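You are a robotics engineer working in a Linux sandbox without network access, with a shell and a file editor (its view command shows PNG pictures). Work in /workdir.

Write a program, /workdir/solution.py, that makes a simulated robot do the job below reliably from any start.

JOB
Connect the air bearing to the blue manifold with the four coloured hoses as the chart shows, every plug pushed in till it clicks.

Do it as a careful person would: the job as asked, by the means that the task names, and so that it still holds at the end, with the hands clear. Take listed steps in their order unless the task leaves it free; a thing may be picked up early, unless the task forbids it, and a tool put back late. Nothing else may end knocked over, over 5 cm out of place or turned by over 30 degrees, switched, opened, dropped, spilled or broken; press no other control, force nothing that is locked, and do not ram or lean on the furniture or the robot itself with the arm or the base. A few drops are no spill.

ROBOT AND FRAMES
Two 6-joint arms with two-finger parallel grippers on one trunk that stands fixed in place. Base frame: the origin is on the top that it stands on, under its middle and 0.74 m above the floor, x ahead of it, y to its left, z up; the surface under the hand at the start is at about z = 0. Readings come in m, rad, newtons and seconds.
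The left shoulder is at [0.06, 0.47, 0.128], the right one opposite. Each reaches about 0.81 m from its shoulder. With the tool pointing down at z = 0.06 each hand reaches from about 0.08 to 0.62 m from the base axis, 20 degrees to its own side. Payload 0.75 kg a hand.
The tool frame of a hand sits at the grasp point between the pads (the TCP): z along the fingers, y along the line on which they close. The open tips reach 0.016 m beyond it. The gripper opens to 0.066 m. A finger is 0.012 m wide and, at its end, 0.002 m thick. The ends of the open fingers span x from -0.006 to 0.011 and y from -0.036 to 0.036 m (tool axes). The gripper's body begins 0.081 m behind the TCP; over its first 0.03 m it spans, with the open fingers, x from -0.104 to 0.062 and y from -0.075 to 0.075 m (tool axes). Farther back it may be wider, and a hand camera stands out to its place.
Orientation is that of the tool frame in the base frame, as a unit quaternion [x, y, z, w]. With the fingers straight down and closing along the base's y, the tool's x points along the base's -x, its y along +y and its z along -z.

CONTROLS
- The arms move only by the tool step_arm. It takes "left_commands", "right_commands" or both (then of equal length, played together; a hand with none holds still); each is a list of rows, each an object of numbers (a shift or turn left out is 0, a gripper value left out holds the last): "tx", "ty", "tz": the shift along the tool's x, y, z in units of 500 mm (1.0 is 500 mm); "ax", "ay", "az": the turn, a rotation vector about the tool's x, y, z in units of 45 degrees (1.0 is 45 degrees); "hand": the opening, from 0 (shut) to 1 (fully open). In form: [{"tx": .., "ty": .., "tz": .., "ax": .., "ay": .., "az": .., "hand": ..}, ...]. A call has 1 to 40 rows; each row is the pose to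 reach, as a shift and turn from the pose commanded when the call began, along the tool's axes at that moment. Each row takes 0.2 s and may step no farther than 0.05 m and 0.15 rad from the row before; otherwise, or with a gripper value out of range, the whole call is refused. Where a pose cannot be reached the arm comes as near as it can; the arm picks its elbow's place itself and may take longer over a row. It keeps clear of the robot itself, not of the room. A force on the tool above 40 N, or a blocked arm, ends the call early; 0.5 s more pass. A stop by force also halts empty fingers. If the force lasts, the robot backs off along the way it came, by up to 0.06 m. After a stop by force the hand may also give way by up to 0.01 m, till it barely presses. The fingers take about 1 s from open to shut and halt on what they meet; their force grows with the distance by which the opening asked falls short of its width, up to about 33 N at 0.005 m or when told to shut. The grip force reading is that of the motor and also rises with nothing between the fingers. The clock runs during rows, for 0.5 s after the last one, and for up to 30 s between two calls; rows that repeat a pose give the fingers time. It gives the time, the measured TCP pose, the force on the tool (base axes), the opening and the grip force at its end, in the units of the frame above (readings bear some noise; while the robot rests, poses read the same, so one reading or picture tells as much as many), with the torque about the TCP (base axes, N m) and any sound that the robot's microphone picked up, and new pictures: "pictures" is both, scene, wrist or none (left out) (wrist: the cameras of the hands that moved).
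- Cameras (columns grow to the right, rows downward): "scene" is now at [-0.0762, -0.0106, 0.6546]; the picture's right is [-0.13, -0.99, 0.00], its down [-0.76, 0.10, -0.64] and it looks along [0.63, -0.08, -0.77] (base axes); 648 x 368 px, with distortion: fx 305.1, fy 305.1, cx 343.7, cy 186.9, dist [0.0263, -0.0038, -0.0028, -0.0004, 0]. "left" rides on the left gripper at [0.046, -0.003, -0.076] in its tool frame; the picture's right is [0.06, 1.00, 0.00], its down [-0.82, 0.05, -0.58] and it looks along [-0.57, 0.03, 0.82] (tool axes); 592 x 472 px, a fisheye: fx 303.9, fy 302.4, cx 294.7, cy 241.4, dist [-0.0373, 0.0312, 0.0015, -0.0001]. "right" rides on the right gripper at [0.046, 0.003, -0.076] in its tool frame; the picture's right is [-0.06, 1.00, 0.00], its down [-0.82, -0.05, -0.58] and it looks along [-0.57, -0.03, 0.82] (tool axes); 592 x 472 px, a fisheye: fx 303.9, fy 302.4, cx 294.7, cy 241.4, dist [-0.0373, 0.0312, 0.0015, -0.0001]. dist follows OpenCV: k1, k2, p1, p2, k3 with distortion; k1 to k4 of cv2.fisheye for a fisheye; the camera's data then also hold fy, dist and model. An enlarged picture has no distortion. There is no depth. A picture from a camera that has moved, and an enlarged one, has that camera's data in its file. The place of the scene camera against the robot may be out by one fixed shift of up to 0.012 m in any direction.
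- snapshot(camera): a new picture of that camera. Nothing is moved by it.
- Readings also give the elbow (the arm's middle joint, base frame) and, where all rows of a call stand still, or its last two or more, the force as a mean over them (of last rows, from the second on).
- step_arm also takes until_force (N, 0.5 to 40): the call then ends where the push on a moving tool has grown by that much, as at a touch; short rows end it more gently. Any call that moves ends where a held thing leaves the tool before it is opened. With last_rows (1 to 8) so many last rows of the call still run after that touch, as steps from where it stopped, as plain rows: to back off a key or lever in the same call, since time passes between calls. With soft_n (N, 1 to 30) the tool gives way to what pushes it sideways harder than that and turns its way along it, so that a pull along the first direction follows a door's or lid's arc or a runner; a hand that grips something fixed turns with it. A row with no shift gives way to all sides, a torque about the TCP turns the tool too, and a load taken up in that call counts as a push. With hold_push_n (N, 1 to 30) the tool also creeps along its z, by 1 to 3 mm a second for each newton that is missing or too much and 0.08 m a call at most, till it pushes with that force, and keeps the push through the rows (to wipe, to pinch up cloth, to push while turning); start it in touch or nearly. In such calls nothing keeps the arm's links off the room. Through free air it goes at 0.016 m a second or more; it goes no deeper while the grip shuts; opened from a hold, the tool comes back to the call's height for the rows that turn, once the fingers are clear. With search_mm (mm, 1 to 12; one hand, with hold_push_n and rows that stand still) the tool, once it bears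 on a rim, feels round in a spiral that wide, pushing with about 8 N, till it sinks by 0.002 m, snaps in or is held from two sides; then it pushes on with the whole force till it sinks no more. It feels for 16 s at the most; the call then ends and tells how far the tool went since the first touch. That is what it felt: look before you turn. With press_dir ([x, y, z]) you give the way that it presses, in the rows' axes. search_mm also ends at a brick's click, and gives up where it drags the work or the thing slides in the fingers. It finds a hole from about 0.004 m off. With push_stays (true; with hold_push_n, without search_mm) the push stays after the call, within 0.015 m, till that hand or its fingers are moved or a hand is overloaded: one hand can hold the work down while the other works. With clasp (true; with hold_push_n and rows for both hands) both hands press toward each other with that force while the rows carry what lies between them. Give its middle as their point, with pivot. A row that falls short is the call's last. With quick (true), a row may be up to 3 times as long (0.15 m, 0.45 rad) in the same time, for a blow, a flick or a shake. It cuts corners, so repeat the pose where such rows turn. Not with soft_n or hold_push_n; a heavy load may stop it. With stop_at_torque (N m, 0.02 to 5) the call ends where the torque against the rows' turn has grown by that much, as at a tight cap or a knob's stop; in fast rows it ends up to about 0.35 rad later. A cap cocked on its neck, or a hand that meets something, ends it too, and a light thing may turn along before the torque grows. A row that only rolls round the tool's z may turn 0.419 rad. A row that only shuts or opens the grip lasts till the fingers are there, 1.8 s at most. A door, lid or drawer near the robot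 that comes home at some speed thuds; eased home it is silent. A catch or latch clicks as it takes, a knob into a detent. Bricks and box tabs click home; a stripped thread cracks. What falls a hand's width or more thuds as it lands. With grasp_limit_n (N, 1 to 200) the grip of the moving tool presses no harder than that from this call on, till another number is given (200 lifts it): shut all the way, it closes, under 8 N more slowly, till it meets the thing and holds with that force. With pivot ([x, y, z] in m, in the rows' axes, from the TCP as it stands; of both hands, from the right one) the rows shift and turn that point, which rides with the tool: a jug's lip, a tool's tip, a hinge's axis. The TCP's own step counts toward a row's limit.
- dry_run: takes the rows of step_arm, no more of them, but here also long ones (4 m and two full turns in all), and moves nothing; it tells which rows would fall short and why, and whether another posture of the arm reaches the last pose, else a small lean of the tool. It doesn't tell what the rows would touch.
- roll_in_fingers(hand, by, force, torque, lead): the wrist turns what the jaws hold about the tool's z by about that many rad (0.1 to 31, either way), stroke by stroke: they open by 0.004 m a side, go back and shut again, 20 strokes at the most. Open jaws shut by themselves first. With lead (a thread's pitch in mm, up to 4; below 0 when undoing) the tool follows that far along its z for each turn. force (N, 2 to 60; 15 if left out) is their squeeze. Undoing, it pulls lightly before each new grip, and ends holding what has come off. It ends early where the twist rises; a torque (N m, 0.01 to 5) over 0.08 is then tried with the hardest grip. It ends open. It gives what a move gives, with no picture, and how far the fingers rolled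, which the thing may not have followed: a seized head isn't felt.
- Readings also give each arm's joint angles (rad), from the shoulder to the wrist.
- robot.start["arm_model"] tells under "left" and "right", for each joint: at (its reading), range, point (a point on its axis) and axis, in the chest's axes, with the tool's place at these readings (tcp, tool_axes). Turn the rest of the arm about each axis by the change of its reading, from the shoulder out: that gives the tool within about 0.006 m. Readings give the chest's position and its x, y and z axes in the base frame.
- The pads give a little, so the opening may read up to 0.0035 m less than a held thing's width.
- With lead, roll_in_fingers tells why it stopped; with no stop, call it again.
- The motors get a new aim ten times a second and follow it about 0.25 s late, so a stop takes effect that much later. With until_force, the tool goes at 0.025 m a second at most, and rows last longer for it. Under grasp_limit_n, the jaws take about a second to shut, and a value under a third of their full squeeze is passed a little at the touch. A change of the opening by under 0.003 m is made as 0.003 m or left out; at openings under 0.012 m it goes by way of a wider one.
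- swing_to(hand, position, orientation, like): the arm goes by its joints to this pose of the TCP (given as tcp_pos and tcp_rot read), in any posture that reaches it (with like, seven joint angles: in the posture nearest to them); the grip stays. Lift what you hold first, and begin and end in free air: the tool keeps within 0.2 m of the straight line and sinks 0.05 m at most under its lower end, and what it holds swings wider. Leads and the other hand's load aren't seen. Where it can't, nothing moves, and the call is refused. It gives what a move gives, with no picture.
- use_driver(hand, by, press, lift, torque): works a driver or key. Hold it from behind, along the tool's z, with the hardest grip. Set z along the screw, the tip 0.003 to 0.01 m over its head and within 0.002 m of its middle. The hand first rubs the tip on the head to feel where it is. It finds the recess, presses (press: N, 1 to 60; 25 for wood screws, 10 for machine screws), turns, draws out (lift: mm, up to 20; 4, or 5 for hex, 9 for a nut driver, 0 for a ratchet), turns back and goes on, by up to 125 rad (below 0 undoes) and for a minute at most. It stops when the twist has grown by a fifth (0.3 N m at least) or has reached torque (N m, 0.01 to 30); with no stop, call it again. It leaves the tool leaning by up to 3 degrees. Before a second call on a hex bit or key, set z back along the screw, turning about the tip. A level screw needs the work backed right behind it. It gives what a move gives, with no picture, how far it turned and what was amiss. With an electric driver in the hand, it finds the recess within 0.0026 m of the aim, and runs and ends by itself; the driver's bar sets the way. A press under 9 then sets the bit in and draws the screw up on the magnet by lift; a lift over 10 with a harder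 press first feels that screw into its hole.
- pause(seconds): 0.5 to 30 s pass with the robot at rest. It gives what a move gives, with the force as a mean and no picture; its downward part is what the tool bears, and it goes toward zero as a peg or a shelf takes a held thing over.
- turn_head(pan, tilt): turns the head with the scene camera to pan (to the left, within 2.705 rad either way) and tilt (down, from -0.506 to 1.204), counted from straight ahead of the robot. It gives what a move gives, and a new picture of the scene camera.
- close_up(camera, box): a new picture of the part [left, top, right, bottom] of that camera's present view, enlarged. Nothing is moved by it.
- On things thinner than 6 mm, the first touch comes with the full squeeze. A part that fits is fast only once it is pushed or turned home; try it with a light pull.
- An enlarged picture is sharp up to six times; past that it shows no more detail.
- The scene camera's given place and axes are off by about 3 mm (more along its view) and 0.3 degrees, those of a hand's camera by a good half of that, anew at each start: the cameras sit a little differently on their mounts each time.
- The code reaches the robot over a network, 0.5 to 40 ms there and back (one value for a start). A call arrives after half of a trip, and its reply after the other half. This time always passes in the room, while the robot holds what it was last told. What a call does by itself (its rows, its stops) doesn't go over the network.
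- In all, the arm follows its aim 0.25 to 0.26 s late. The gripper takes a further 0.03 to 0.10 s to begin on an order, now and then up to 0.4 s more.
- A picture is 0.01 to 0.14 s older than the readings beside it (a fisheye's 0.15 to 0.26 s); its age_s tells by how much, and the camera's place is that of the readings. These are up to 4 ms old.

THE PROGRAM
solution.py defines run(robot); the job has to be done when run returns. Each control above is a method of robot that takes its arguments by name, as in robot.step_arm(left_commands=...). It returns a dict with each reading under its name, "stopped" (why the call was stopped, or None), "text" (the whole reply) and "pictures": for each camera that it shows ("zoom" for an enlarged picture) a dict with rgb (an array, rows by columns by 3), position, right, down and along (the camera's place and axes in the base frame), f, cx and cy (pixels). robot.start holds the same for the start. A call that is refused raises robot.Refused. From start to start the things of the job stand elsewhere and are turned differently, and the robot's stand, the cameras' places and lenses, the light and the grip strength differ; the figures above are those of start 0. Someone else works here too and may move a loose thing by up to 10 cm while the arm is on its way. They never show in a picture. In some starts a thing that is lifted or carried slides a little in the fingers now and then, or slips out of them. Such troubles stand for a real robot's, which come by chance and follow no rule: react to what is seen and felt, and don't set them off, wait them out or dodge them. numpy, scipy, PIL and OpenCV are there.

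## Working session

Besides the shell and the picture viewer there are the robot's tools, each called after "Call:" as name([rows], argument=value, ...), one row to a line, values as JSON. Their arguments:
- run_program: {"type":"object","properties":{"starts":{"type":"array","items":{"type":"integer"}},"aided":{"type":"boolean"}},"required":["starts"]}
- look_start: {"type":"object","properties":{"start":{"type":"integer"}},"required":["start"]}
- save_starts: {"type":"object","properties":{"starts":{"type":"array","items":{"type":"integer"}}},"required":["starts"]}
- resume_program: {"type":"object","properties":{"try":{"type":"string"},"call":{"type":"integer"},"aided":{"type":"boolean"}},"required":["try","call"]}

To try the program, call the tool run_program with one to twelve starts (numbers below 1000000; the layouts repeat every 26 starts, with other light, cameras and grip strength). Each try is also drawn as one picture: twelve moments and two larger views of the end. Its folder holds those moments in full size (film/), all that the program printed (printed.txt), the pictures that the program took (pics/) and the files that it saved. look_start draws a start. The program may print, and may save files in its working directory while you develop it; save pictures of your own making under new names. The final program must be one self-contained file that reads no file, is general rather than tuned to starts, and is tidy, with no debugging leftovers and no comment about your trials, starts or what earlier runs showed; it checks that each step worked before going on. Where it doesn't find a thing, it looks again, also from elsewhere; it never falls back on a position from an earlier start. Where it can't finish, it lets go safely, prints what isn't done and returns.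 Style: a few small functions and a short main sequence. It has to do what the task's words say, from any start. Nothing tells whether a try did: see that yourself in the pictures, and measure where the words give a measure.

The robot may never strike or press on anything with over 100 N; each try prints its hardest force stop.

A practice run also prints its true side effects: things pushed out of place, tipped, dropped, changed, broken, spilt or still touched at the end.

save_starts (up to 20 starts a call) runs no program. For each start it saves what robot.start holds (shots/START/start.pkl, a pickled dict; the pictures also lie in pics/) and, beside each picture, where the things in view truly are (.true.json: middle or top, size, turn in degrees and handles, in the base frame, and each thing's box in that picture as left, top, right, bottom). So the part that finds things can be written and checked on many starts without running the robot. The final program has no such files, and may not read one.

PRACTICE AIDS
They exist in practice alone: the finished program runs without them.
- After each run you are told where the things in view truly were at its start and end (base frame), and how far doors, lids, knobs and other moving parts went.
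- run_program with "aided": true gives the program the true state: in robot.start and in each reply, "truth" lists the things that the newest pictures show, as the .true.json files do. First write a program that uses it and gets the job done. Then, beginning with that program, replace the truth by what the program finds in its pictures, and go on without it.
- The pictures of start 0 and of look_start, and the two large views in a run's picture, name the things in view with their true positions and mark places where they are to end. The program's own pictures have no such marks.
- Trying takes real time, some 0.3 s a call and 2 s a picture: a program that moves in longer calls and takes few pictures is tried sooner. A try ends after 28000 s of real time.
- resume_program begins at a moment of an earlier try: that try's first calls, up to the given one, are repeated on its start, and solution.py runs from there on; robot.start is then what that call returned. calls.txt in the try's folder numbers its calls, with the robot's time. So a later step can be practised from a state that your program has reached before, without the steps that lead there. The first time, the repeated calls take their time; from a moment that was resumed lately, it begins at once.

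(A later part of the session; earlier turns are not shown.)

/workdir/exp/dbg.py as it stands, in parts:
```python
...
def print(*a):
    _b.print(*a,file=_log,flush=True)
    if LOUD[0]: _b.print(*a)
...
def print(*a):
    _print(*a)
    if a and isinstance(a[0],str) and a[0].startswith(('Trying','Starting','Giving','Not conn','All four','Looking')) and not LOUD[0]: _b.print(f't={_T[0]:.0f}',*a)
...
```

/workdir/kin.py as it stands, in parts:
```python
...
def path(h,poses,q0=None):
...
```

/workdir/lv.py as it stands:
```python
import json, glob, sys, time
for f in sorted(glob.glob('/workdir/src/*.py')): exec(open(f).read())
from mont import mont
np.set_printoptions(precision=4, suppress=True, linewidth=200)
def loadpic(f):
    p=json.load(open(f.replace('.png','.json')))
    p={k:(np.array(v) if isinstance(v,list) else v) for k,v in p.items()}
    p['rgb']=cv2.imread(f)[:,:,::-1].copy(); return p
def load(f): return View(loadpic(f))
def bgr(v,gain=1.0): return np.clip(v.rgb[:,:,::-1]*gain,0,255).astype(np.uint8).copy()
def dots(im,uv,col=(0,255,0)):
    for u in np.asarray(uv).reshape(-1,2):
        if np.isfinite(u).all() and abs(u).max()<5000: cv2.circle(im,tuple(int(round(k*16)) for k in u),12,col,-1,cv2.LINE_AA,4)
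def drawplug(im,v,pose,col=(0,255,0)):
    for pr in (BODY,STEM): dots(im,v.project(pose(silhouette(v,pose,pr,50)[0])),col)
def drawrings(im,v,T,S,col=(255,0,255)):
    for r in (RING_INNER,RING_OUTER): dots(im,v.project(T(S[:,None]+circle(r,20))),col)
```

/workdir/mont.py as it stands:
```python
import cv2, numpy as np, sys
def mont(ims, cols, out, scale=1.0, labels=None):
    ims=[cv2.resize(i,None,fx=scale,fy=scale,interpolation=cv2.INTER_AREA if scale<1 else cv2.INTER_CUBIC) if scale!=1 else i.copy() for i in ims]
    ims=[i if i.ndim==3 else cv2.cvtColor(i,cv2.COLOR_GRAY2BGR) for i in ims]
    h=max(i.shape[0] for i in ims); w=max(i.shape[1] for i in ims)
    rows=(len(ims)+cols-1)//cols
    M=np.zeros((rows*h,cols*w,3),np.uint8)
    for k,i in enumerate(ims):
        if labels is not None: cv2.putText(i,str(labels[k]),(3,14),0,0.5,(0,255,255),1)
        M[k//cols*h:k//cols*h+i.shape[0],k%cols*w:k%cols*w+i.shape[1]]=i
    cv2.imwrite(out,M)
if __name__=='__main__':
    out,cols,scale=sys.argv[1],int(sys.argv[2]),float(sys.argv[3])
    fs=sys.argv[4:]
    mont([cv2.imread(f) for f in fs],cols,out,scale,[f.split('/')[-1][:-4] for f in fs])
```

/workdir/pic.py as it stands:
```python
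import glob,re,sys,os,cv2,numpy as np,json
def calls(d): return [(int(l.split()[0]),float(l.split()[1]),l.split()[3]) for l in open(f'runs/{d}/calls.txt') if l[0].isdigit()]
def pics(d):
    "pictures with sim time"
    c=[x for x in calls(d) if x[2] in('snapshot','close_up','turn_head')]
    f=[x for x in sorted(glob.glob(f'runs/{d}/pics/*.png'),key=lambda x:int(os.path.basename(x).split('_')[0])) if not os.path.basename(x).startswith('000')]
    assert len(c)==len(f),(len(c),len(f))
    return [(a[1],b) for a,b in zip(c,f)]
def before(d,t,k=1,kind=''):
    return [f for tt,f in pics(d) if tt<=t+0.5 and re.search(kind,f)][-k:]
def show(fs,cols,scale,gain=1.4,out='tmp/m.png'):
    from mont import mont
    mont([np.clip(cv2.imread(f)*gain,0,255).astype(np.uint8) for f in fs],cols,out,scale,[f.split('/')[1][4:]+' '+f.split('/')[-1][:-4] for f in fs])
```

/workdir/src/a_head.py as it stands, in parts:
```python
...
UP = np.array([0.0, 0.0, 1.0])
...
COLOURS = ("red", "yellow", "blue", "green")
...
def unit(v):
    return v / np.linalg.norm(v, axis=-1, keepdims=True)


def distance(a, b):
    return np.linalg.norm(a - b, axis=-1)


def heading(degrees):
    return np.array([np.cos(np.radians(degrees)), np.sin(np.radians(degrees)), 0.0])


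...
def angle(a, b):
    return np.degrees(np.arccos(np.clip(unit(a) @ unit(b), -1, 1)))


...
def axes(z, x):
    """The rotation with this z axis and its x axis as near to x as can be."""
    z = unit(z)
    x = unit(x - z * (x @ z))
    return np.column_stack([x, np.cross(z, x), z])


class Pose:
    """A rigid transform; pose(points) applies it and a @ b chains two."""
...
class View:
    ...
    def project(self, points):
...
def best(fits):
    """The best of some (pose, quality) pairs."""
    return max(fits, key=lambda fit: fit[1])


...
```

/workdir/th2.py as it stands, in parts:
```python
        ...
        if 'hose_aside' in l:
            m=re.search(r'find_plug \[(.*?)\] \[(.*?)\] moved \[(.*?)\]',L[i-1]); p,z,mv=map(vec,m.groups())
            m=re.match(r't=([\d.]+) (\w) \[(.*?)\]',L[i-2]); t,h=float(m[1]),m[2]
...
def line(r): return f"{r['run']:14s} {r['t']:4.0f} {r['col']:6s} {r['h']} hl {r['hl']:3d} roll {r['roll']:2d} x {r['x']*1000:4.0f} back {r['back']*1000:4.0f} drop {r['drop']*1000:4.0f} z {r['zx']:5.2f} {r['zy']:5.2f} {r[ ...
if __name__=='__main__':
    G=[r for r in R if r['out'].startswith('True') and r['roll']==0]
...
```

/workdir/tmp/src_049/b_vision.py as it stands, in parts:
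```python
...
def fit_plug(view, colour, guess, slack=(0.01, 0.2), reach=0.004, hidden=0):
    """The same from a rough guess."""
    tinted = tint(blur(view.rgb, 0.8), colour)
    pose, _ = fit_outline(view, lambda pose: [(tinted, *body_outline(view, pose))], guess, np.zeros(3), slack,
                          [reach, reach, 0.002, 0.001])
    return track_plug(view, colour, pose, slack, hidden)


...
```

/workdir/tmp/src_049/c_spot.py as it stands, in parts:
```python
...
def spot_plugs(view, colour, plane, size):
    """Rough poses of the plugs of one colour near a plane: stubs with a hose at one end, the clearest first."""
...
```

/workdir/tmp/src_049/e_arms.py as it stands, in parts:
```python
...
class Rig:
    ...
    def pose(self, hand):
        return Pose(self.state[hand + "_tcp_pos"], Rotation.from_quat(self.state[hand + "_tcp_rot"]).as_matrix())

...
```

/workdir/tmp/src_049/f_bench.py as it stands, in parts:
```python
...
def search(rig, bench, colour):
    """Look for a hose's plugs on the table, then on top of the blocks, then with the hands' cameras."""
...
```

Call:
run_program(starts=[2606,2607,2610,2611,2613,2614,2615,2616,2619,2620,2621,2622])

```text
start 2606: the program ran to its end; ended at 559 s after 550 calls; force stops 0; side effects: none; picture: runs/051_start2606/film.png
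truly, at the start (base frame, m): blue test hose middle [0.324, 0.336, 0.004]; blue hose plug middle [0.33, 0.239, 0.008], turned -170.0 degrees; blue hose plug middle [0.389, 0.264, 0.008], turned -158.0 degrees; yellow test hose middle [0.123, -0.248, 0.004]; yellow hose plug middle [0.129, -0.152, 0.008], turned 154.0 degrees; yellow hose plug middle [0.189, -0.176, 0.008], turned -19.0 degrees; red test hose middle [0.133, 0.291, 0.004]; red hose plug middle [0.137, 0.194, 0.008], turned 22.0 degrees; red hose plug middle [0.196, 0.218, 0.008], turned -160.0 degrees; green test hose middle [0.435, -0.363, 0.004]; green hose plug middle [0.422, -0.267, 0.008], turned 165.0 degrees; green hose plug middle [0.485, -0.28, 0.008], turned 162.0 degrees; hose chart middle [0.568, 0.005, 0.133], turned -83.0 degrees
truly, at the end (base frame, m): blue test hose middle [0.368, 0.022, 0.133]; blue hose plug middle [0.383, 0.085, 0.046], turned 158.0 degrees; blue hose plug middle [0.341, -0.035, 0.046], turned 158.0 degrees; yellow test hose middle [0.306, 0.025, 0.131]; yellow hose plug middle [0.257, -0.035, 0.046], turned 11.0 degrees; yellow hose plug middle [0.341, 0.085, 0.046], turned 23.0 degrees; red test hose middle [0.333, 0.022, 0.131]; red hose plug middle [0.383, -0.035, 0.046], turned 23.0 degrees; red hose plug middle [0.299, 0.085, 0.046], turned 17.0 degrees; green test hose middle [0.284, 0.024, 0.133]; green hose plug middle [0.299, -0.035, 0.046], turned 13.0 degrees; green hose plug middle [0.257, 0.085, 0.046], turned 21.0 degrees
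t=559 All four hoses are connected.

start 2607: the program ran to its end; ended at 614 s after 598 calls; force stops 0; side effects: none; picture: runs/051_start2607/film.png
truly, at the start (base frame, m): blue test hose middle [0.418, 0.206, 0.004]; blue hose plug middle [0.354, 0.134, 0.008], turned 145.0 degrees; blue hose plug middle [0.413, 0.109, 0.008], turned 156.0 degrees; yellow test hose middle [0.248, -0.509, 0.004]; yellow hose plug middle [0.23, -0.414, 0.008], turned 168.0 degrees; yellow hose plug middle [0.293, -0.424, 0.008], turned -4.0 degrees; red test hose middle [0.178, 0.14, 0.004]; red hose plug middle [0.105, 0.077, 0.008], turned -29.0 degrees; red hose plug middle [0.16, 0.045, 0.008], turned 149.0 degrees; green test hose middle [0.447, -0.39, 0.004]; green hose plug middle [0.4, -0.306, 0.008], turned 161.0 degrees; green hose plug middle [0.463, -0.294, 0.008], turned -177.0 degrees
truly, at the end (base frame, m): blue test hose middle [0.353, -0.074, 0.133]; blue hose plug middle [0.341, -0.135, 0.046], turned 21.0 degrees; blue hose plug middle [0.383, -0.015, 0.046], turned 26.0 degrees; yellow test hose middle [0.32, -0.085, 0.124]; yellow hose plug middle [0.257, -0.135, 0.046], turned 17.0 degrees; yellow hose plug middle [0.341, -0.015, 0.046], turned -10.0 degrees; red test hose middle [0.328, -0.076, 0.13]; red hose plug middle [0.383, -0.135, 0.046], turned 2.0 degrees; red hose plug middle [0.299, -0.015, 0.046], turned 11.0 degrees; green test hose middle [0.269, -0.078, 0.133]; green hose plug middle [0.257, -0.015, 0.046], turned 160.0 degrees; green hose plug middle [0.299, -0.135, 0.046], turned 167.0 degrees
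t=199 Trying again: the hand pushes the yellow hose away.
t=614 All four hoses are connected.

start 2610: the program ran to its end; ended at 586 s after 582 calls; force stops 0; side effects: none; picture: runs/051_start2610/film.png
truly, at the start (base frame, m): blue test hose middle [0.3, 0.301, 0.004]; blue hose plug middle [0.23, 0.233, 0.008], turned 141.0 degrees; blue hose plug middle [0.287, 0.205, 0.008], turned 152.0 degrees; yellow test hose middle [0.221, -0.337, 0.004]; yellow hose plug middle [0.158, -0.263, 0.008], turned -162.0 degrees; yellow hose plug middle [0.217, -0.24, 0.008], turned 26.0 degrees; red test hose middle [0.114, 0.277, 0.004]; red hose plug middle [0.044, 0.21, 0.008], turned -26.0 degrees; red hose plug middle [0.101, 0.181, 0.008], turned 152.0 degrees; green test hose middle [0.347, -0.285, 0.004]; green hose plug middle [0.292, -0.205, 0.008], turned -169.0 degrees; green hose plug middle [0.354, -0.188, 0.008], turned -172.0 degrees; hose chart middle [0.506, 0.005, 0.133], turned -86.0 degrees
truly, at the end (base frame, m): blue test hose middle [0.253, 0.078, 0.133]; blue hose plug middle [0.241, 0.015, 0.046], turned 22.0 degrees; blue hose plug middle [0.283, 0.135, 0.046], turned 14.0 degrees; yellow test hose middle [0.193, 0.078, 0.131]; yellow hose plug middle [0.241, 0.135, 0.046], turned 151.0 degrees; yellow hose plug middle [0.157, 0.015, 0.046], turned 176.0 degrees; red test hose middle [0.25, 0.075, 0.131]; red hose plug middle [0.199, 0.135, 0.046], turned 165.0 degrees; red hose plug middle [0.283, 0.015, 0.046], turned 166.0 degrees; green test hose middle [0.187, 0.077, 0.133]; green hose plug middle [0.199, 0.015, 0.046], turned 27.0 degrees; green hose plug middle [0.157, 0.135, 0.046], turned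 15.0 degrees
t=299 Starting over: the blue plug is not where it was expected.
t=586 All four hoses are connected.

start 2611: the program ran to its end; ended at 577 s after 585 calls; force stops 0; side effects: none; picture: runs/051_start2611/film.png
truly, at the start (base frame, m): blue test hose middle [0.44, 0.139, 0.004]; blue hose plug middle [0.394, 0.054, 0.008], turned 158.0 degrees; blue hose plug middle [0.457, 0.044, 0.008], turned 169.0 degrees; yellow test hose middle [0.242, -0.508, 0.004]; yellow hose plug middle [0.257, -0.413, 0.008], turned 149.0 degrees; yellow hose plug middle [0.313, -0.443, 0.008], turned -24.0 degrees; red test hose middle [0.256, 0.121, 0.004]; red hose plug middle [0.254, 0.024, 0.008], turned 19.0 degrees; red hose plug middle [0.315, 0.044, 0.008], turned -163.0 degrees; green test hose middle [0.437, -0.512, 0.004]; green hose plug middle [0.425, -0.416, 0.008], turned 164.0 degrees; green hose plug middle [0.487, -0.429, 0.008], turned 161.0 degrees; hose chart middle [0.664, -0.234, 0.133], turned -89.0 degrees
truly, at the end (base frame, m): blue test hose middle [0.418, -0.128, 0.134]; blue hose plug middle [0.433, -0.065, 0.046], turned 173.0 degrees; blue hose plug middle [0.391, -0.185, 0.046], turned 162.0 degrees; yellow test hose middle [0.342, -0.121, 0.131]; yellow hose plug middle [0.391, -0.065, 0.046], turned 156.0 degrees; yellow hose plug middle [0.307, -0.185, 0.046], turned 169.0 degrees; red test hose middle [0.397, -0.124, 0.131]; red hose plug middle [0.349, -0.065, 0.046], turned 171.0 degrees; red hose plug middle [0.433, -0.185, 0.046], turned 163.0 degrees; green test hose middle [0.319, -0.127, 0.133]; green hose plug middle [0.307, -0.065, 0.046], turned 170.0 degrees; green hose plug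 middle [0.349, -0.185, 0.046], turned 169.0 degrees
t=577 All four hoses are connected.

start 2613: the program ran to its end; ended at 564 s after 562 calls; force stops 0; side effects: none; picture: runs/051_start2613/film.png
truly, at the start (base frame, m): blue test hose middle [0.334, 0.282, 0.004]; blue hose plug middle [0.303, 0.19, 0.008], turned 168.0 degrees; blue hose plug middle [0.367, 0.191, 0.008], turned 180.0 degrees; yellow test hose middle [0.088, -0.276, 0.004]; yellow hose plug middle [0.087, -0.179, 0.008], turned 159.0 degrees; yellow hose plug middle [0.148, -0.199, 0.008], turned -14.0 degrees; red test hose middle [0.149, 0.193, 0.004]; red hose plug middle [0.08, 0.126, 0.008], turned -26.0 degrees; red hose plug middle [0.137, 0.097, 0.008], turned 152.0 degrees; green test hose middle [0.376, -0.404, 0.004]; green hose plug middle [0.348, -0.311, 0.008], turned 174.0 degrees; green hose plug middle [0.412, -0.314, 0.008], turned 170.0 degrees; hose chart middle [0.504, 0.002, 0.133], turned -92.0 degrees
truly, at the end (base frame, m): blue test hose middle [0.319, -0.028, 0.133]; blue hose plug middle [0.333, 0.035, 0.046], turned 168.0 degrees; blue hose plug middle [0.291, -0.085, 0.046], turned 156.0 degrees; yellow test hose middle [0.243, -0.021, 0.131]; yellow hose plug middle [0.291, 0.035, 0.046], turned 152.0 degrees; yellow hose plug middle [0.207, -0.085, 0.046], turned 161.0 degrees; red test hose middle [0.298, -0.025, 0.131]; red hose plug middle [0.249, 0.035, 0.046], turned 170.0 degrees; red hose plug middle [0.333, -0.085, 0.046], turned 156.0 degrees; green test hose middle [0.218, -0.026, 0.133]; green hose plug middle [0.207, 0.035, 0.046], turned 155.0 degrees; green hose plug middle [0.249, -0.085, 0.046],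 turned 166.0 degrees
t=564 All four hoses are connected.

start 2614: the program ran to its end; ended at 552 s after 538 calls; force stops 0; side effects: none; picture: runs/051_start2614/film.png
truly, at the start (base frame, m): blue test hose middle [0.4, 0.342, 0.004]; blue hose plug middle [0.358, 0.254, 0.008], turned 161.0 degrees; blue hose plug middle [0.422, 0.247, 0.008], turned 173.0 degrees; yellow test hose middle [0.093, -0.308, 0.004]; yellow hose plug middle [0.122, -0.216, 0.008], turned 140.0 degrees; yellow hose plug middle [0.174, -0.254, 0.008], turned -33.0 degrees; red test hose middle [0.214, 0.302, 0.004]; red hose plug middle [0.231, 0.207, 0.008], turned 30.0 degrees; red hose plug middle [0.287, 0.239, 0.008], turned -152.0 degrees; green test hose middle [0.26, -0.276, 0.004]; green hose plug middle [0.245, -0.18, 0.008], turned 166.0 degrees; green hose plug middle [0.308, -0.192, 0.008], turned 163.0 degrees; hose chart middle [0.479, -0.041, 0.133], turned -85.0 degrees
truly, at the end (base frame, m): blue test hose middle [0.27, 0.072, 0.133]; blue hose plug middle [0.283, 0.135, 0.046], turned 170.0 degrees; blue hose plug middle [0.241, 0.015, 0.046], turned 162.0 degrees; yellow test hose middle [0.193, 0.077, 0.131]; yellow hose plug middle [0.241, 0.135, 0.046], turned 156.0 degrees; yellow hose plug middle [0.157, 0.015, 0.046], turned 172.0 degrees; red test hose middle [0.237, 0.073, 0.131]; red hose plug middle [0.283, 0.015, 0.046], turned 32.0 degrees; red hose plug middle [0.199, 0.135, 0.046], turned 11.0 degrees; green test hose middle [0.169, 0.073, 0.133]; green hose plug middle [0.157, 0.135, 0.046], turned 150.0 degrees; green hose plug middle [0.199, 0.015, 0.046], turned 174.0 degrees
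t=552 All four hoses are connected.

start 2615: the program ran to its end; ended at 531 s after 537 calls; force stops 0; side effects: none; picture: runs/051_start2615/film.png
truly, at the start (base frame, m): blue test hose middle [0.401, 0.314, 0.004]; blue hose plug middle [0.344, 0.236, 0.008], turned 150.0 degrees; blue hose plug middle [0.405, 0.217, 0.008], turned 161.0 degrees; yellow test hose middle [0.153, -0.267, 0.004]; yellow hose plug middle [0.084, -0.199, 0.008], turned -156.0 degrees; yellow hose plug middle [0.141, -0.171, 0.008], turned 31.0 degrees; red test hose middle [0.122, 0.299, 0.004]; red hose plug middle [0.072, 0.216, 0.008], turned -11.0 degrees; red hose plug middle [0.135, 0.203, 0.008], turned 167.0 degrees; green test hose middle [0.273, -0.309, 0.004]; green hose plug middle [0.234, -0.221, 0.008], turned -179.0 degrees; green hose plug middle [0.298, -0.216, 0.008], turned 137.0 degrees; hose chart middle [0.505, -0.106, 0.133], turned -89.0 degrees
truly, at the end (base frame, m): blue test hose middle [0.317, 0.023, 0.134]; blue hose plug middle [0.333, 0.085, 0.046], turned 172.0 degrees; blue hose plug middle [0.291, -0.035, 0.046], turned 151.0 degrees; yellow test hose middle [0.243, 0.029, 0.131]; yellow hose plug middle [0.291, 0.085, 0.046], turned 156.0 degrees; yellow hose plug middle [0.207, -0.035, 0.046], turned 163.0 degrees; red test hose middle [0.298, 0.026, 0.131]; red hose plug middle [0.249, 0.085, 0.046], turned 169.0 degrees; red hose plug middle [0.333, -0.035, 0.046], turned 152.0 degrees; green test hose middle [0.234, 0.026, 0.134]; green hose plug middle [0.249, -0.035, 0.046], turned 9.0 degrees; green hose plug middle [0.207, 0.085, 0.046], turned 26.0 degrees
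t=531 All four hoses are connected.

start 2616: the program ran to its end; ended at 569 s after 572 calls; force stops 0; side effects: none; picture: runs/051_start2616/film.png
truly, at the start (base frame, m): blue test hose middle [0.427, 0.278, 0.004]; blue hose plug middle [0.354, 0.215, 0.008], turned 137.0 degrees; blue hose plug middle [0.409, 0.183, 0.008], turned 149.0 degrees; yellow test hose middle [0.099, -0.272, 0.004]; yellow hose plug middle [0.132, -0.181, 0.008], turned 138.0 degrees; yellow hose plug middle [0.182, -0.221, 0.008], turned -35.0 degrees; red test hose middle [0.107, 0.261, 0.004]; red hose plug middle [0.1, 0.164, 0.008], turned 16.0 degrees; red hose plug middle [0.162, 0.181, 0.008], turned -167.0 degrees; green test hose middle [0.415, -0.398, 0.004]; green hose plug middle [0.343, -0.333, 0.008], turned -155.0 degrees; green hose plug middle [0.399, -0.303, 0.008], turned -158.0 degrees; hose chart middle [0.588, -0.058, 0.133], turned -91.0 degrees
truly, at the end (base frame, m): blue test hose middle [0.367, 0.022, 0.134]; blue hose plug middle [0.383, 0.085, 0.046], turned 168.0 degrees; blue hose plug middle [0.341, -0.035, 0.046], turned 154.0 degrees; yellow test hose middle [0.304, 0.026, 0.131]; yellow hose plug middle [0.257, -0.035, 0.046], turned 12.0 degrees; yellow hose plug middle [0.341, 0.085, 0.046], turned 32.0 degrees; red test hose middle [0.343, 0.024, 0.131]; red hose plug middle [0.299, 0.085, 0.046], turned 176.0 degrees; red hose plug middle [0.383, -0.035, 0.046], turned 149.0 degrees; green test hose middle [0.27, 0.024, 0.133]; green hose plug middle [0.257, 0.085, 0.046], turned 159.0 degrees; green hose plug middle [0.299, -0.035, 0.046], turned 167.0 degrees
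t=569 All four hoses are connected.

start 2619: the program ran to its end; ended at 567 s after 564 calls; force stops 0; side effects: none; picture: runs/051_start2619/film.png
truly, at the start (base frame, m): blue test hose middle [0.372, 0.153, 0.004]; blue hose plug middle [0.364, 0.056, 0.008], turned -178.0 degrees; blue hose plug middle [0.426, 0.072, 0.008], turned -167.0 degrees; yellow test hose middle [0.293, -0.486, 0.004]; yellow hose plug middle [0.222, -0.421, 0.008], turned -155.0 degrees; yellow hose plug middle [0.278, -0.391, 0.008], turned 33.0 degrees; red test hose middle [0.2, 0.092, 0.004]; red hose plug middle [0.124, 0.032, 0.008], turned -32.0 degrees; red hose plug middle [0.178, -0.003, 0.008], turned 146.0 degrees; green test hose middle [0.382, -0.492, 0.004]; green hose plug middle [0.337, -0.406, 0.008], turned -176.0 degrees; green hose plug middle [0.401, -0.397, 0.008], turned -179.0 degrees; hose chart middle [0.582, -0.124, 0.133], turned -91.0 degrees
truly, at the end (base frame, m): blue test hose middle [0.355, -0.073, 0.133]; blue hose plug middle [0.341, -0.135, 0.046], turned 19.0 degrees; blue hose plug middle [0.383, -0.015, 0.046], turned 12.0 degrees; yellow test hose middle [0.306, -0.073, 0.131]; yellow hose plug middle [0.257, -0.135, 0.046], turned 10.0 degrees; yellow hose plug middle [0.341, -0.015, 0.046], turned 15.0 degrees; red test hose middle [0.347, -0.075, 0.131]; red hose plug middle [0.299, -0.015, 0.046], turned 158.0 degrees; red hose plug middle [0.383, -0.135, 0.046], turned 160.0 degrees; green test hose middle [0.285, -0.075, 0.133]; green hose plug middle [0.299, -0.135, 0.046], turned 17.0 degrees; green hose plug middle [0.257, -0.015, 0.046], turned 14.0 degrees
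t=567 All four hoses are connected.

start 2620: the program ran to its end; ended at 588 s after 602 calls; force stops 0; side effects: none; picture: runs/051_start2620/film.png
truly, at the start (base frame, m): blue test hose middle [0.327, 0.172, 0.004]; blue hose plug middle [0.334, 0.076, 0.008], turned -169.0 degrees; blue hose plug middle [0.393, 0.102, 0.008], turned -158.0 degrees; yellow test hose middle [0.238, -0.466, 0.004]; yellow hose plug middle [0.221, -0.371, 0.008], turned 168.0 degrees; yellow hose plug middle [0.284, -0.38, 0.008], turned -5.0 degrees; red test hose middle [0.131, 0.075, 0.004]; red hose plug middle [0.15, -0.019, 0.008], turned 31.0 degrees; red hose plug middle [0.206, 0.013, 0.008], turned -151.0 degrees; green test hose middle [0.37, -0.521, 0.004]; green hose plug middle [0.341, -0.428, 0.008], turned 174.0 degrees; green hose plug middle [0.405, -0.431, 0.008], turned 171.0 degrees; hose chart middle [0.56, -0.155, 0.133], turned -85.0 degrees
truly, at the end (base frame, m): blue test hose middle [0.368, -0.128, 0.133]; blue hose plug middle [0.383, -0.065, 0.046], turned 168.0 degrees; blue hose plug middle [0.341, -0.185, 0.046], turned 162.0 degrees; yellow test hose middle [0.291, -0.121, 0.131]; yellow hose plug middle [0.341, -0.065, 0.046], turned 160.0 degrees; yellow hose plug middle [0.257, -0.185, 0.046], turned 160.0 degrees; red test hose middle [0.334, -0.127, 0.131]; red hose plug middle [0.383, -0.185, 0.046], turned -13.0 degrees; red hose plug middle [0.299, -0.065, 0.046], turned -19.0 degrees; green test hose middle [0.27, -0.126, 0.133]; green hose plug middle [0.257, -0.065, 0.046], turned 163.0 degrees; green hose plug middle [0.299, -0.185, 0.046], turned 162.0 degrees
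t=588 All four hoses are connected.

start 2621: the program ran to its end; ended at 605 s after 605 calls; force stops 0; side effects: none; picture: runs/051_start2621/film.png
truly, at the start (base frame, m): blue test hose middle [0.371, 0.194, 0.004]; blue hose plug middle [0.343, 0.101, 0.008], turned 170.0 degrees; blue hose plug middle [0.407, 0.103, 0.008], turned -179.0 degrees; yellow test hose middle [0.231, -0.418, 0.004]; yellow hose plug middle [0.199, -0.327, 0.008], turned 177.0 degrees; yellow hose plug middle [0.263, -0.327, 0.008], turned 4.0 degrees; red test hose middle [0.13, 0.232, 0.004]; red hose plug middle [0.094, 0.142, 0.008], turned -1.0 degrees; red hose plug middle [0.158, 0.139, 0.008], turned 176.0 degrees; green test hose middle [0.363, -0.412, 0.004]; green hose plug middle [0.337, -0.318, 0.008], turned 172.0 degrees; green hose plug middle [0.401, -0.323, 0.008], turned 169.0 degrees; hose chart middle [0.565, -0.13, 0.133], turned -93.0 degrees
truly, at the end (base frame, m): blue test hose middle [0.299, -0.023, 0.132]; blue hose plug middle [0.291, -0.085, 0.046], turned 17.0 degrees; blue hose plug middle [0.333, 0.035, 0.046], turned 26.0 degrees; yellow test hose middle [0.255, -0.023, 0.131]; yellow hose plug middle [0.207, -0.085, 0.046], turned 12.0 degrees; yellow hose plug middle [0.291, 0.035, 0.046], turned 26.0 degrees; red test hose middle [0.283, -0.027, 0.131]; red hose plug middle [0.333, -0.085, 0.046], turned 10.0 degrees; red hose plug middle [0.249, 0.035, 0.046], turned 26.0 degrees; green test hose middle [0.234, -0.026, 0.134]; green hose plug middle [0.249, -0.085, 0.046], turned 13.0 degrees; green hose plug middle [0.207, 0.035, 0.046], turned 26.0 degrees
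t=605 All four hoses are connected.

start 2622: the program ran to its end; ended at 562 s after 574 calls; force stops 0; side effects: none; picture: runs/051_start2622/film.png
truly, at the start (base frame, m): blue test hose middle [0.336, 0.239, 0.004]; blue hose plug middle [0.354, 0.144, 0.008], turned -163.0 degrees; blue hose plug middle [0.409, 0.175, 0.008], turned -151.0 degrees; yellow test hose middle [0.064, -0.267, 0.004]; yellow hose plug middle [0.085, -0.173, 0.008], turned 145.0 degrees; yellow hose plug middle [0.14, -0.207, 0.008], turned -23.0 degrees; red test hose middle [0.181, 0.292, 0.004]; red hose plug middle [0.167, 0.196, 0.008], turned 11.0 degrees; red hose plug middle [0.23, 0.208, 0.008], turned -171.0 degrees; green test hose middle [0.269, -0.358, 0.004]; green hose plug middle [0.299, -0.266, 0.008], turned 139.0 degrees; green hose plug middle [0.35, -0.305, 0.008], turned 136.0 degrees; hose chart middle [0.516, -0.096, 0.133], turned -89.0 degrees
truly, at the end (base frame, m): blue test hose middle [0.249, 0.029, 0.132]; blue hose plug middle [0.241, -0.035, 0.046], turned 7.0 degrees; blue hose plug middle [0.283, 0.085, 0.046], turned 20.0 degrees; yellow test hose middle [0.204, 0.027, 0.131]; yellow hose plug middle [0.157, -0.035, 0.046], turned 21.0 degrees; yellow hose plug middle [0.241, 0.085, 0.046], turned 33.0 degrees; red test hose middle [0.249, 0.025, 0.131]; red hose plug middle [0.199, 0.085, 0.046], turned 168.0 degrees; red hose plug middle [0.283, -0.035, 0.046], turned 152.0 degrees; green test hose middle [0.169, 0.024, 0.133]; green hose plug middle [0.157, 0.085, 0.046], turned 152.0 degrees; green hose plug middle [0.199, -0.035, 0.046], turned 160.0 degrees
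t=562 All four hoses are connected.
```

```bash
cd /workdir; ls runs/051_start2610 | head; grep -c snap runs/051_start*/log.txt | grep -v ":8"; grep -h ">>" runs/051_start*/log.txt | sed 's/[0-9.]\+/N/g' | sort | uniq -c; sed -n '/^===== blue/,/^Starting/p' runs/051_start2610/log.txt | head -14 | cut -c1-200; grep search runs/051_start2610/log.txt; python3 - <<'E'
from pic import *
fs=before('051_start2610',299,4); print(fs); show(fs,2,1.0)
E
```

```text
calls.txt
film
film.png
log.txt
pics
printed.txt
solution.py
     96    >> step_arm ['heard: snap']
      2    >> step_arm ['left hand out of reach, approached as far as the arm can: row N (row N: joint N at its end (N is at the shoulder); short by N m and N rad)']
      3    >> step_arm ['right hand out of reach, approached as far as the arm can: row N (row N: joint N at its end (N is at the shoulder); short by N m and N rad)']
===== blue
t=296.6 l [0.238 0.246 0.14 ] err [2.4 2.2 1.7] 0.6° F [0.2, 0.3, 3.3] op 0.0656 q [-0.    1.25  1.96]
pic 128 left
    find_plug [ 0.231  0.234 -0.001] [-0.436 -0.895  0.088] moved [ -5. -10.  -9.]
t=298.1 l [0.232 0.232 0.06 ] err [ 0.7 -1.4  1.1] 0.4° F [-0.5, 1.5, 2.3] op 0.0396 q [-0.    0.96  2.06]
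pic 129 left
    find_plug [0.231 0.235 0.005] [-0.475 -0.88  -0.009] moved [-0.  2.  6.]
t=299.2 l [0.231 0.234 0.036] err [-0.6 -1.5  0.7] 0.4° F [0.1, -0.7, 3.9] op 0.0276 q [-0.    0.87  2.03]
pic 130 left
Starting over: the blue plug is not where it was expected.
===== blue
t=310.2 l [0.288 0.335 0.275] err [1.3 2.1 5. ] 0.6° F [-0.4, 1.4, 2.9] op 0.0656 q [-0.    1.7   0.82]
t=312.5 l [0.294 0.216 0.137] err [-0.1  0.5 -0.9] 0.4° F [0.2, -0.1, 4.5] op 0.0656 q [0.   1.27 2.08]
pic 134 left
    search [([0.048, 0.222, 0.008], -120), ([0.106, 0.192, 0.008], -120)]
    search [([0.22, -0.24, 0.008], 108), ([0.16, -0.264, 0.008], 108)]
    search [([0.236, 0.244, 0.008], -120), ([0.294, 0.216, 0.008], -108)]
    search [([0.236, 0.244, 0.008], -120), ([0.294, 0.216, 0.008], -108)]
    search [([0.296, -0.206, 0.008], 108), ([0.358, -0.19, 0.008], 102)]
['runs/051_start2610/pics/331_zoom.png', 'runs/051_start2610/pics/334_left.png', 'runs/051_start2610/pics/336_left.png', 'runs/051_start2610/pics/338_left.png']
```

View /workdir/tmp/m.png

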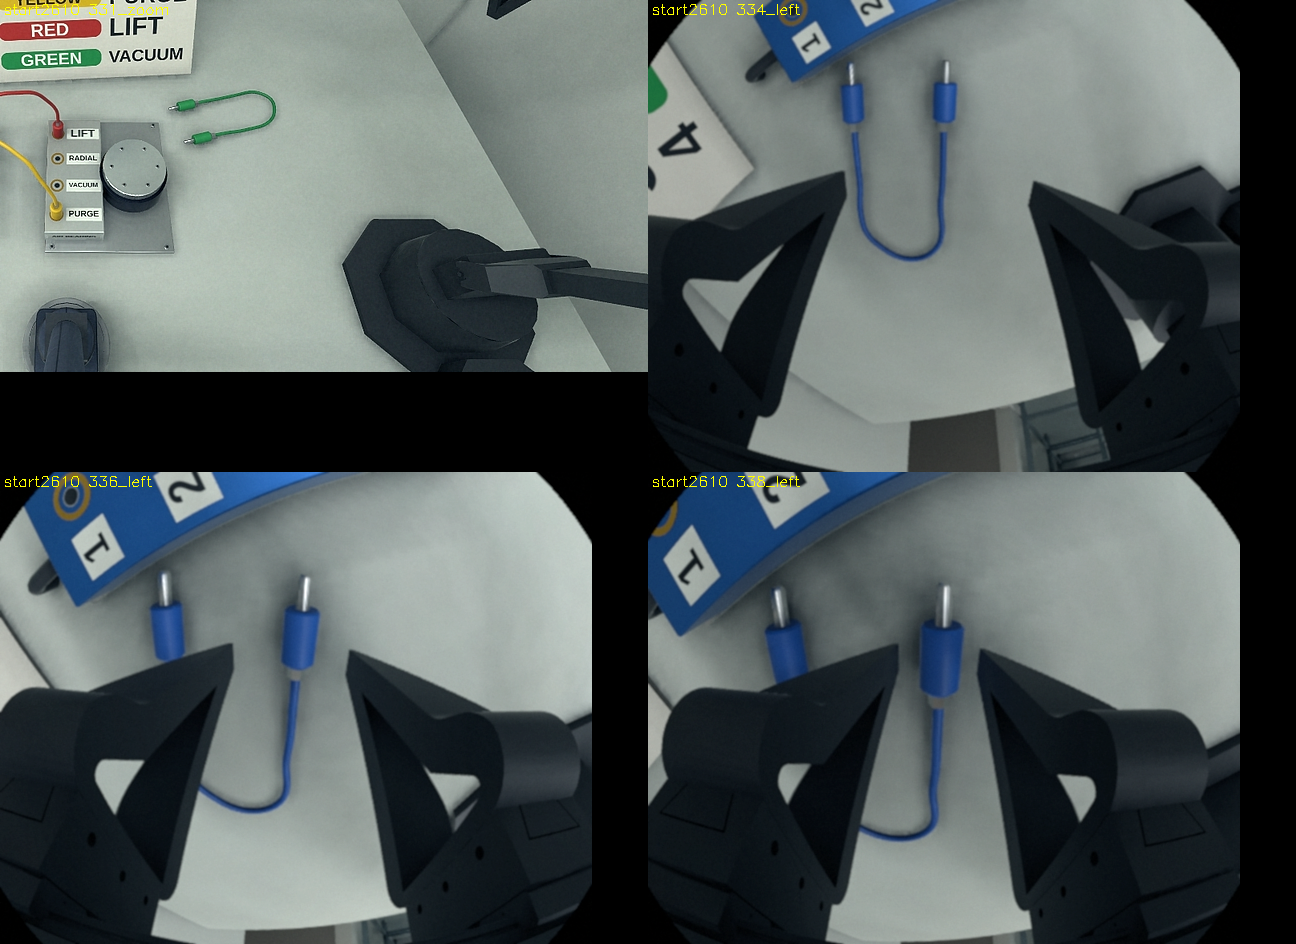

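```bash
cd /workdir && cat > t41.py <<'E'
from lv import *
v=load('runs/051_start2610/pics/338_left.png')
guess=Pose([0.231,0.235,0.005],axes(np.array([-0.475,-0.88,-0.009]),UP))
within=0.02
sight=unit(guess.p-v.pose.p); facing=axes(np.cross(guess.z,np.cross(sight,guess.z)),guess.z)
im=bgr(v,1.3)
for deeper in (0,-0.5,0.5):
    pl=spot_plugs(v,'blue',Pose(guess.p+deeper*within*sight,facing),[2*within+0.09]*2)
    print(deeper,[(p.p,p.z) for p in pl])
    for p in pl+[guess]:
        f,q=fit_plug(v,'blue',p,slack=(0.015,0.25)); print('  ',f.p,f.z,q)
drawplug(im,v,f)
print(v.rgb[170,295],v.rgb[170,330],v.rgb[170,262], v.rgb[130,297])
cv2.imwrite('tmp/m.png',cv2.resize(im[80:280,200:400],None,fx=4,fy=4))
E
python3 t41.py
```

```text
0 [(array([0.2333, 0.2372, 0.005 ]), array([-0.475, -0.88 , -0.009]))]
   [0.2322 0.2354 0.0055] [-0.4688 -0.883  -0.0237] 0.30661457777023315
   [0.2323 0.2356 0.0053] [-0.4664 -0.8829 -0.0534] 0.2885085344314575
-0.5 [(array([0.2306, 0.2317, 0.0141]), array([-0.475, -0.88 , -0.009])), (array([0.2798, 0.2007, 0.0125]), array([0.475, 0.88 , 0.009]))]
   [0.2322 0.2354 0.0055] [-0.4669 -0.8836 -0.0364] 0.35327404737472534
   [0.2896 0.2005 0.0018] [0.4458 0.8948 0.0234] 0.4193572998046875
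   [0.2323 0.2356 0.0053] [-0.4664 -0.8829 -0.0534] 0.2885085344314575
0.5 [(array([ 0.235 ,  0.2409, -0.0041]), array([-0.5643, -0.8255, -0.0062]))]
   [0.2324 0.2354 0.0054] [-0.4678 -0.8836 -0.0195] 0.4009989798069
   [0.2323 0.2356 0.0053] [-0.4664 -0.8829 -0.0534] 0.2885085344314575
[20.7333 41.7487 80.5179] [69.4567 70.8757 73.5595] [37.32   40.7778 42.744 ] [167.94   163.1111 168.9881]
```

View /workdir/tmp/m.png

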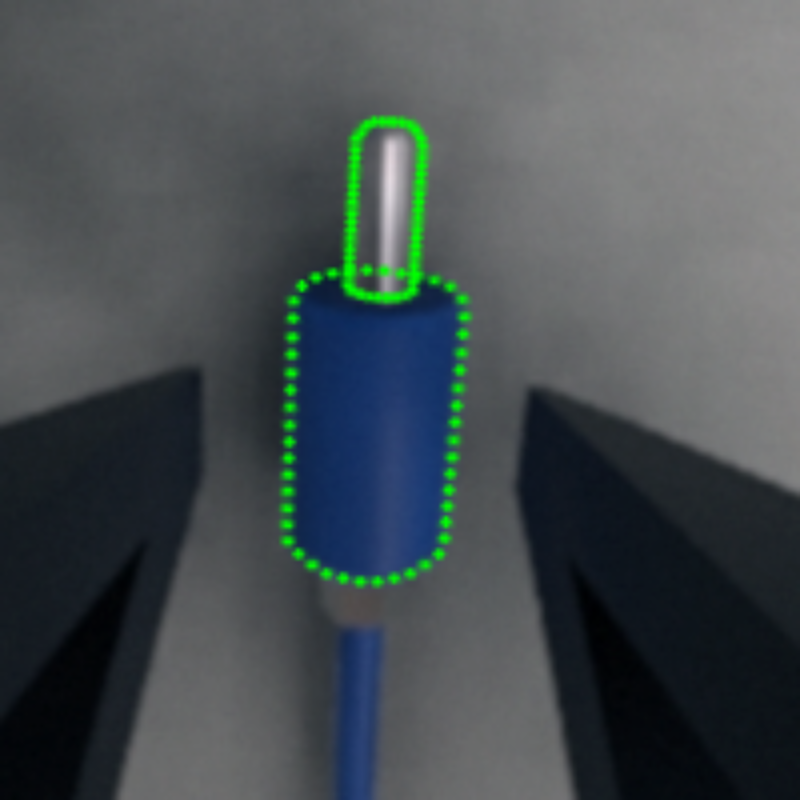

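```bash
cd /workdir && nproc && cat > t42.py <<'E'
from lv import *
import re,pickle,os
from multiprocessing import Pool
vec=lambda s:np.array(s.replace(',',' ').split(),float)
def files(d): return [x for x in sorted(glob.glob(f'{d}/pics/*.png'),key=lambda x:int(os.path.basename(x).split('_')[0])) if not os.path.basename(x).startswith('000')]
def job(d):
    cv2.setNumThreads(1)
    F=files(d); out=[]; P=None; col=None
    for l in open(d+'/log.txt'):
        if l.startswith('====='): col=l.split()[1]
        if l.startswith('pic '): P=int(l.split()[1])
        m=re.search(r'find_plug \[(.*?)\] \[(.*?)\]',l)
        if m:
            p,z=vec(m[1]),vec(m[2]); v=load(F[P])
            g=Pose(p,axes(z,np.cross(z,[0.3,0.5,0.8])))
            f,q=fit_plug(v,col,g,slack=(0.015,0.25))
            out.append((d,F[P],col,p,z,q,distance(p,v.pose.p),distance(f.p,p)))
    return out
if __name__=='__main__':
    D=sorted(glob.glob('runs/05[01]_start*')+glob.glob('runs/046_start*'))
    R=sum(Pool().map(job,D),[])
    pickle.dump(R,open('tmp/fq.pkl','wb'))
    print(len(R))
    for col in COLOURS:
        for name,sel in (('lying',lambda r:r[3][2]<0.05),('hanging',lambda r:r[3][2]>=0.05)):
            q=[r[5] for r in R if r[2]==col and sel(r)]
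            print(col,name,len(q),np.percentile(q,[0,1,5,25,50,95]).round(2))
    for r in sorted(R,key=lambda r:r[5])[:25]: print(r[1],r[2],r[3],round(r[5],2),round(r[6],3),round(r[7]*1000,1))
E
time OMP_NUM_THREADS=1 python3 t42.py
```

```text
2
1838
red lying 132 [0.35 0.35 0.4  0.5  0.57 0.69]
red hanging 320 [0.34 0.48 0.56 0.64 0.7  0.82]
yellow lying 131 [0.37 0.41 0.45 0.56 0.61 0.72]
yellow hanging 311 [0.41 0.49 0.53 0.6  0.66 0.78]
blue lying 128 [0.26 0.33 0.39 0.5  0.57 0.72]
blue hanging 350 [0.33 0.43 0.52 0.63 0.69 0.82]
green lying 127 [0.27 0.36 0.45 0.55 0.62 0.71]
green hanging 339 [0.47 0.5  0.55 0.63 0.69 0.83]
runs/046_start2010/pics/328_left.png blue [0.364 0.166 0.006] 0.26 0.114 0.5
runs/051_start2616/pics/492_right.png green [ 0.404 -0.305  0.005] 0.27 0.115 0.6
runs/051_start2607/pics/351_left.png blue [0.416 0.113 0.01 ] 0.32 0.118 0.4
runs/051_start2621/pics/338_right.png blue [0.301 0.077 0.283] 0.33 0.09 0.7
runs/050_start2617/pics/307_left.png blue [0.322 0.126 0.007] 0.33 0.113 0.7
runs/046_start2005/pics/077_left.png red [ 0.225 -0.107  0.221] 0.34 0.226 1.7
runs/050_start2603/pics/319_left.png blue [0.337 0.214 0.008] 0.35 0.136 0.9
runs/051_start2613/pics/017_left.png red [0.092 0.14  0.007] 0.35 0.112 0.7
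runs/051_start2619/pics/476_right.png green [ 0.336 -0.416  0.005] 0.35 0.217 0.9
runs/051_start2610/pics/015_left.png red [0.044 0.212 0.007] 0.35 0.118 0.7
runs/051_start2610/pics/013_left.png red [0.043 0.212 0.008] 0.35 0.143 1.7
runs/046_start2007/pics/018_left.png red [0.093 0.211 0.007] 0.36 0.115 0.6
runs/051_start2610/pics/336_left.png blue [0.231 0.235 0.005] 0.37 0.142 0.6
runs/050_start2600/pics/190_right.png yellow [ 0.184 -0.28   0.002] 0.37 0.142 0.6
runs/046_start2023/pics/019_left.png red [0.156 0.145 0.006] 0.37 0.112 0.5
runs/050_start2603/pics/321_left.png blue [0.337 0.214 0.007] 0.38 0.118 0.2
runs/046_start2023/pics/344_left.png blue [0.406 0.109 0.006] 0.38 0.113 0.2
runs/050_start2608/pics/465_right.png blue [0.292 0.086 0.287] 0.38 0.093 0.5
runs/051_start2621/pics/336_right.png blue [0.301 0.077 0.283] 0.38 0.086 0.4
runs/050_start2605/pics/018_left.png red [0.156 0.193 0.008] 0.39 0.114 0.8
runs/050_start2604/pics/017_left.png red [0.168 0.285 0.006] 0.4 0.113 0.6
runs/050_start2609/pics/018_left.png red [0.167 0.228 0.009] 0.4 0.11 1.0
runs/046_start2007/pics/016_left.png red [0.095 0.211 0.007] 0.4 0.115 0.4
runs/051_start2613/pics/308_left.png blue [0.306 0.204 0.006] 0.4 0.113 0.3
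runs/046_start2023/pics/342_left.png blue [0.406 0.11  0.004] 0.4 0.122 1.3
real	2m7.411s
user	3m44.222s
sys	0m2.950s
```

```bash
cd /workdir && cat > t43.py <<'E'
from lv import *
import re,pickle,os
from multiprocessing import Pool
from t42 import files,vec
def allfits(view,colour,guess,within):
    sight = unit(guess.p - view.pose.p); out=[(guess,0)]
    facing = axes(np.cross(guess.z, np.cross(sight, guess.z)), guess.z)
    for deeper in (0, -0.5, 0.5):
        plugs = spot_plugs(view, colour, Pose(guess.p + deeper * within * sight, facing), [2 * within + 0.09] * 2)
        plugs = [plug for plug in plugs if distance(plug.p, guess.p) < 1.1 * within and angle(plug.z, guess.z) < 75]
        plugs.sort(key=lambda plug: distance(plug.p, guess.p))
        for plug in plugs[:2] + [guess] * (within < 0.03 and not deeper):
            fitted, quality = fit_plug(view, colour, plug, slack=(0.015, 0.25))
            if distance(fitted.p, guess.p) < 1.1 * within + 0.015: out.append((fitted,quality))
    return best(out)
def job(d):
    cv2.setNumThreads(1)
    F=files(d); out=[]; P=None; col=None; last=None; hand=None
    for l in open(d+'/log.txt'):
        if l.startswith('====='): col=l.split()[1]; last=None
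        if 'held_plug' in l: last=None
        if l.startswith('pic '): P=int(l.split()[1])
        m=re.match(r't=[\d.]+ (\w) \[(.*?)\]',l)
        if m: hand=(m[1],vec(m[2]))
        m=re.search(r'find_plug \[(.*?)\] \[(.*?)\]',l)
        if m: last=(vec(m[1]),vec(m[2]))
        if 'not where' in l:
            v=load(F[P])
            if last is not None: g=Pose(last[0],axes(last[1],np.cross(last[1],[0.3,0.5,0.8]))); w=0.02 if last[0][2]<0.05 else 0.029
            elif hand[1][2]>0.2:
                ah=heading(90 if hand[0]=='r' else -90); g=Pose(hand[1]+0.13*ah-0.06*UP,axes(0.15*ah-UP,heading(0))); w=0.1
            else: continue
            f,q=allfits(v,col,g,w)
            out.append((F[P],col,w,f.p,f.R,q))
    return out
if __name__=='__main__':
    D=sorted(glob.glob('runs/05[01]_start*')+glob.glob('runs/04[6-9]_start*'))
    R=sum(Pool().map(job,D),[])
    R.sort(key=lambda r:-r[5]); print(len(R)); ims=[];names=[]
    for r in R:
        if r[5]>0.1:
            print(r[0],r[1],r[2],r[3],round(r[5],2))
            v=load(r[0]); im=bgr(v,1.4); drawplug(im,v,Pose(r[3],r[4])); c=v.project(r[3]).astype(int)
            im=np.pad(im,((90,90),(90,90),(0,0)))[c[1]:c[1]+180,c[0]:c[0]+180]; ims.append(im); names.append(f'{r[5]:.2f} {r[1]} {r[2]}')
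    mont(ims[:24],6,'tmp/m.png',1.2,names[:24])
E
time OMP_NUM_THREADS=1 python3 t43.py
```

```text
29
runs/049_start8/pics/149_right.png red 0.1 [0.1883 0.1244 0.2111] 0.7
runs/049_start27/pics/560_right.png blue 0.1 [0.245  0.1247 0.4222] 0.44
runs/051_start2610/pics/338_left.png blue 0.02 [0.2324 0.2354 0.0054] 0.4
runs/049_start27/pics/489_right.png blue 0.1 [0.2454 0.1075 0.4113] 0.31
runs/048_start8/pics/875_left.png red 0.1 [ 0.257  -0.1201  0.2094] 0.28
runs/050_start2618/pics/049_right.png red 0.029 [0.2366 0.1225 0.2098] 0.15
runs/050_start2600/pics/365_right.png blue 0.029 [0.2236 0.1165 0.2085] 0.15
runs/049_start27/pics/1079_right.png green 0.029 [0.2173 0.0982 0.2103] 0.12
real	0m2.370s
user	0m3.834s
sys	0m0.144s
```

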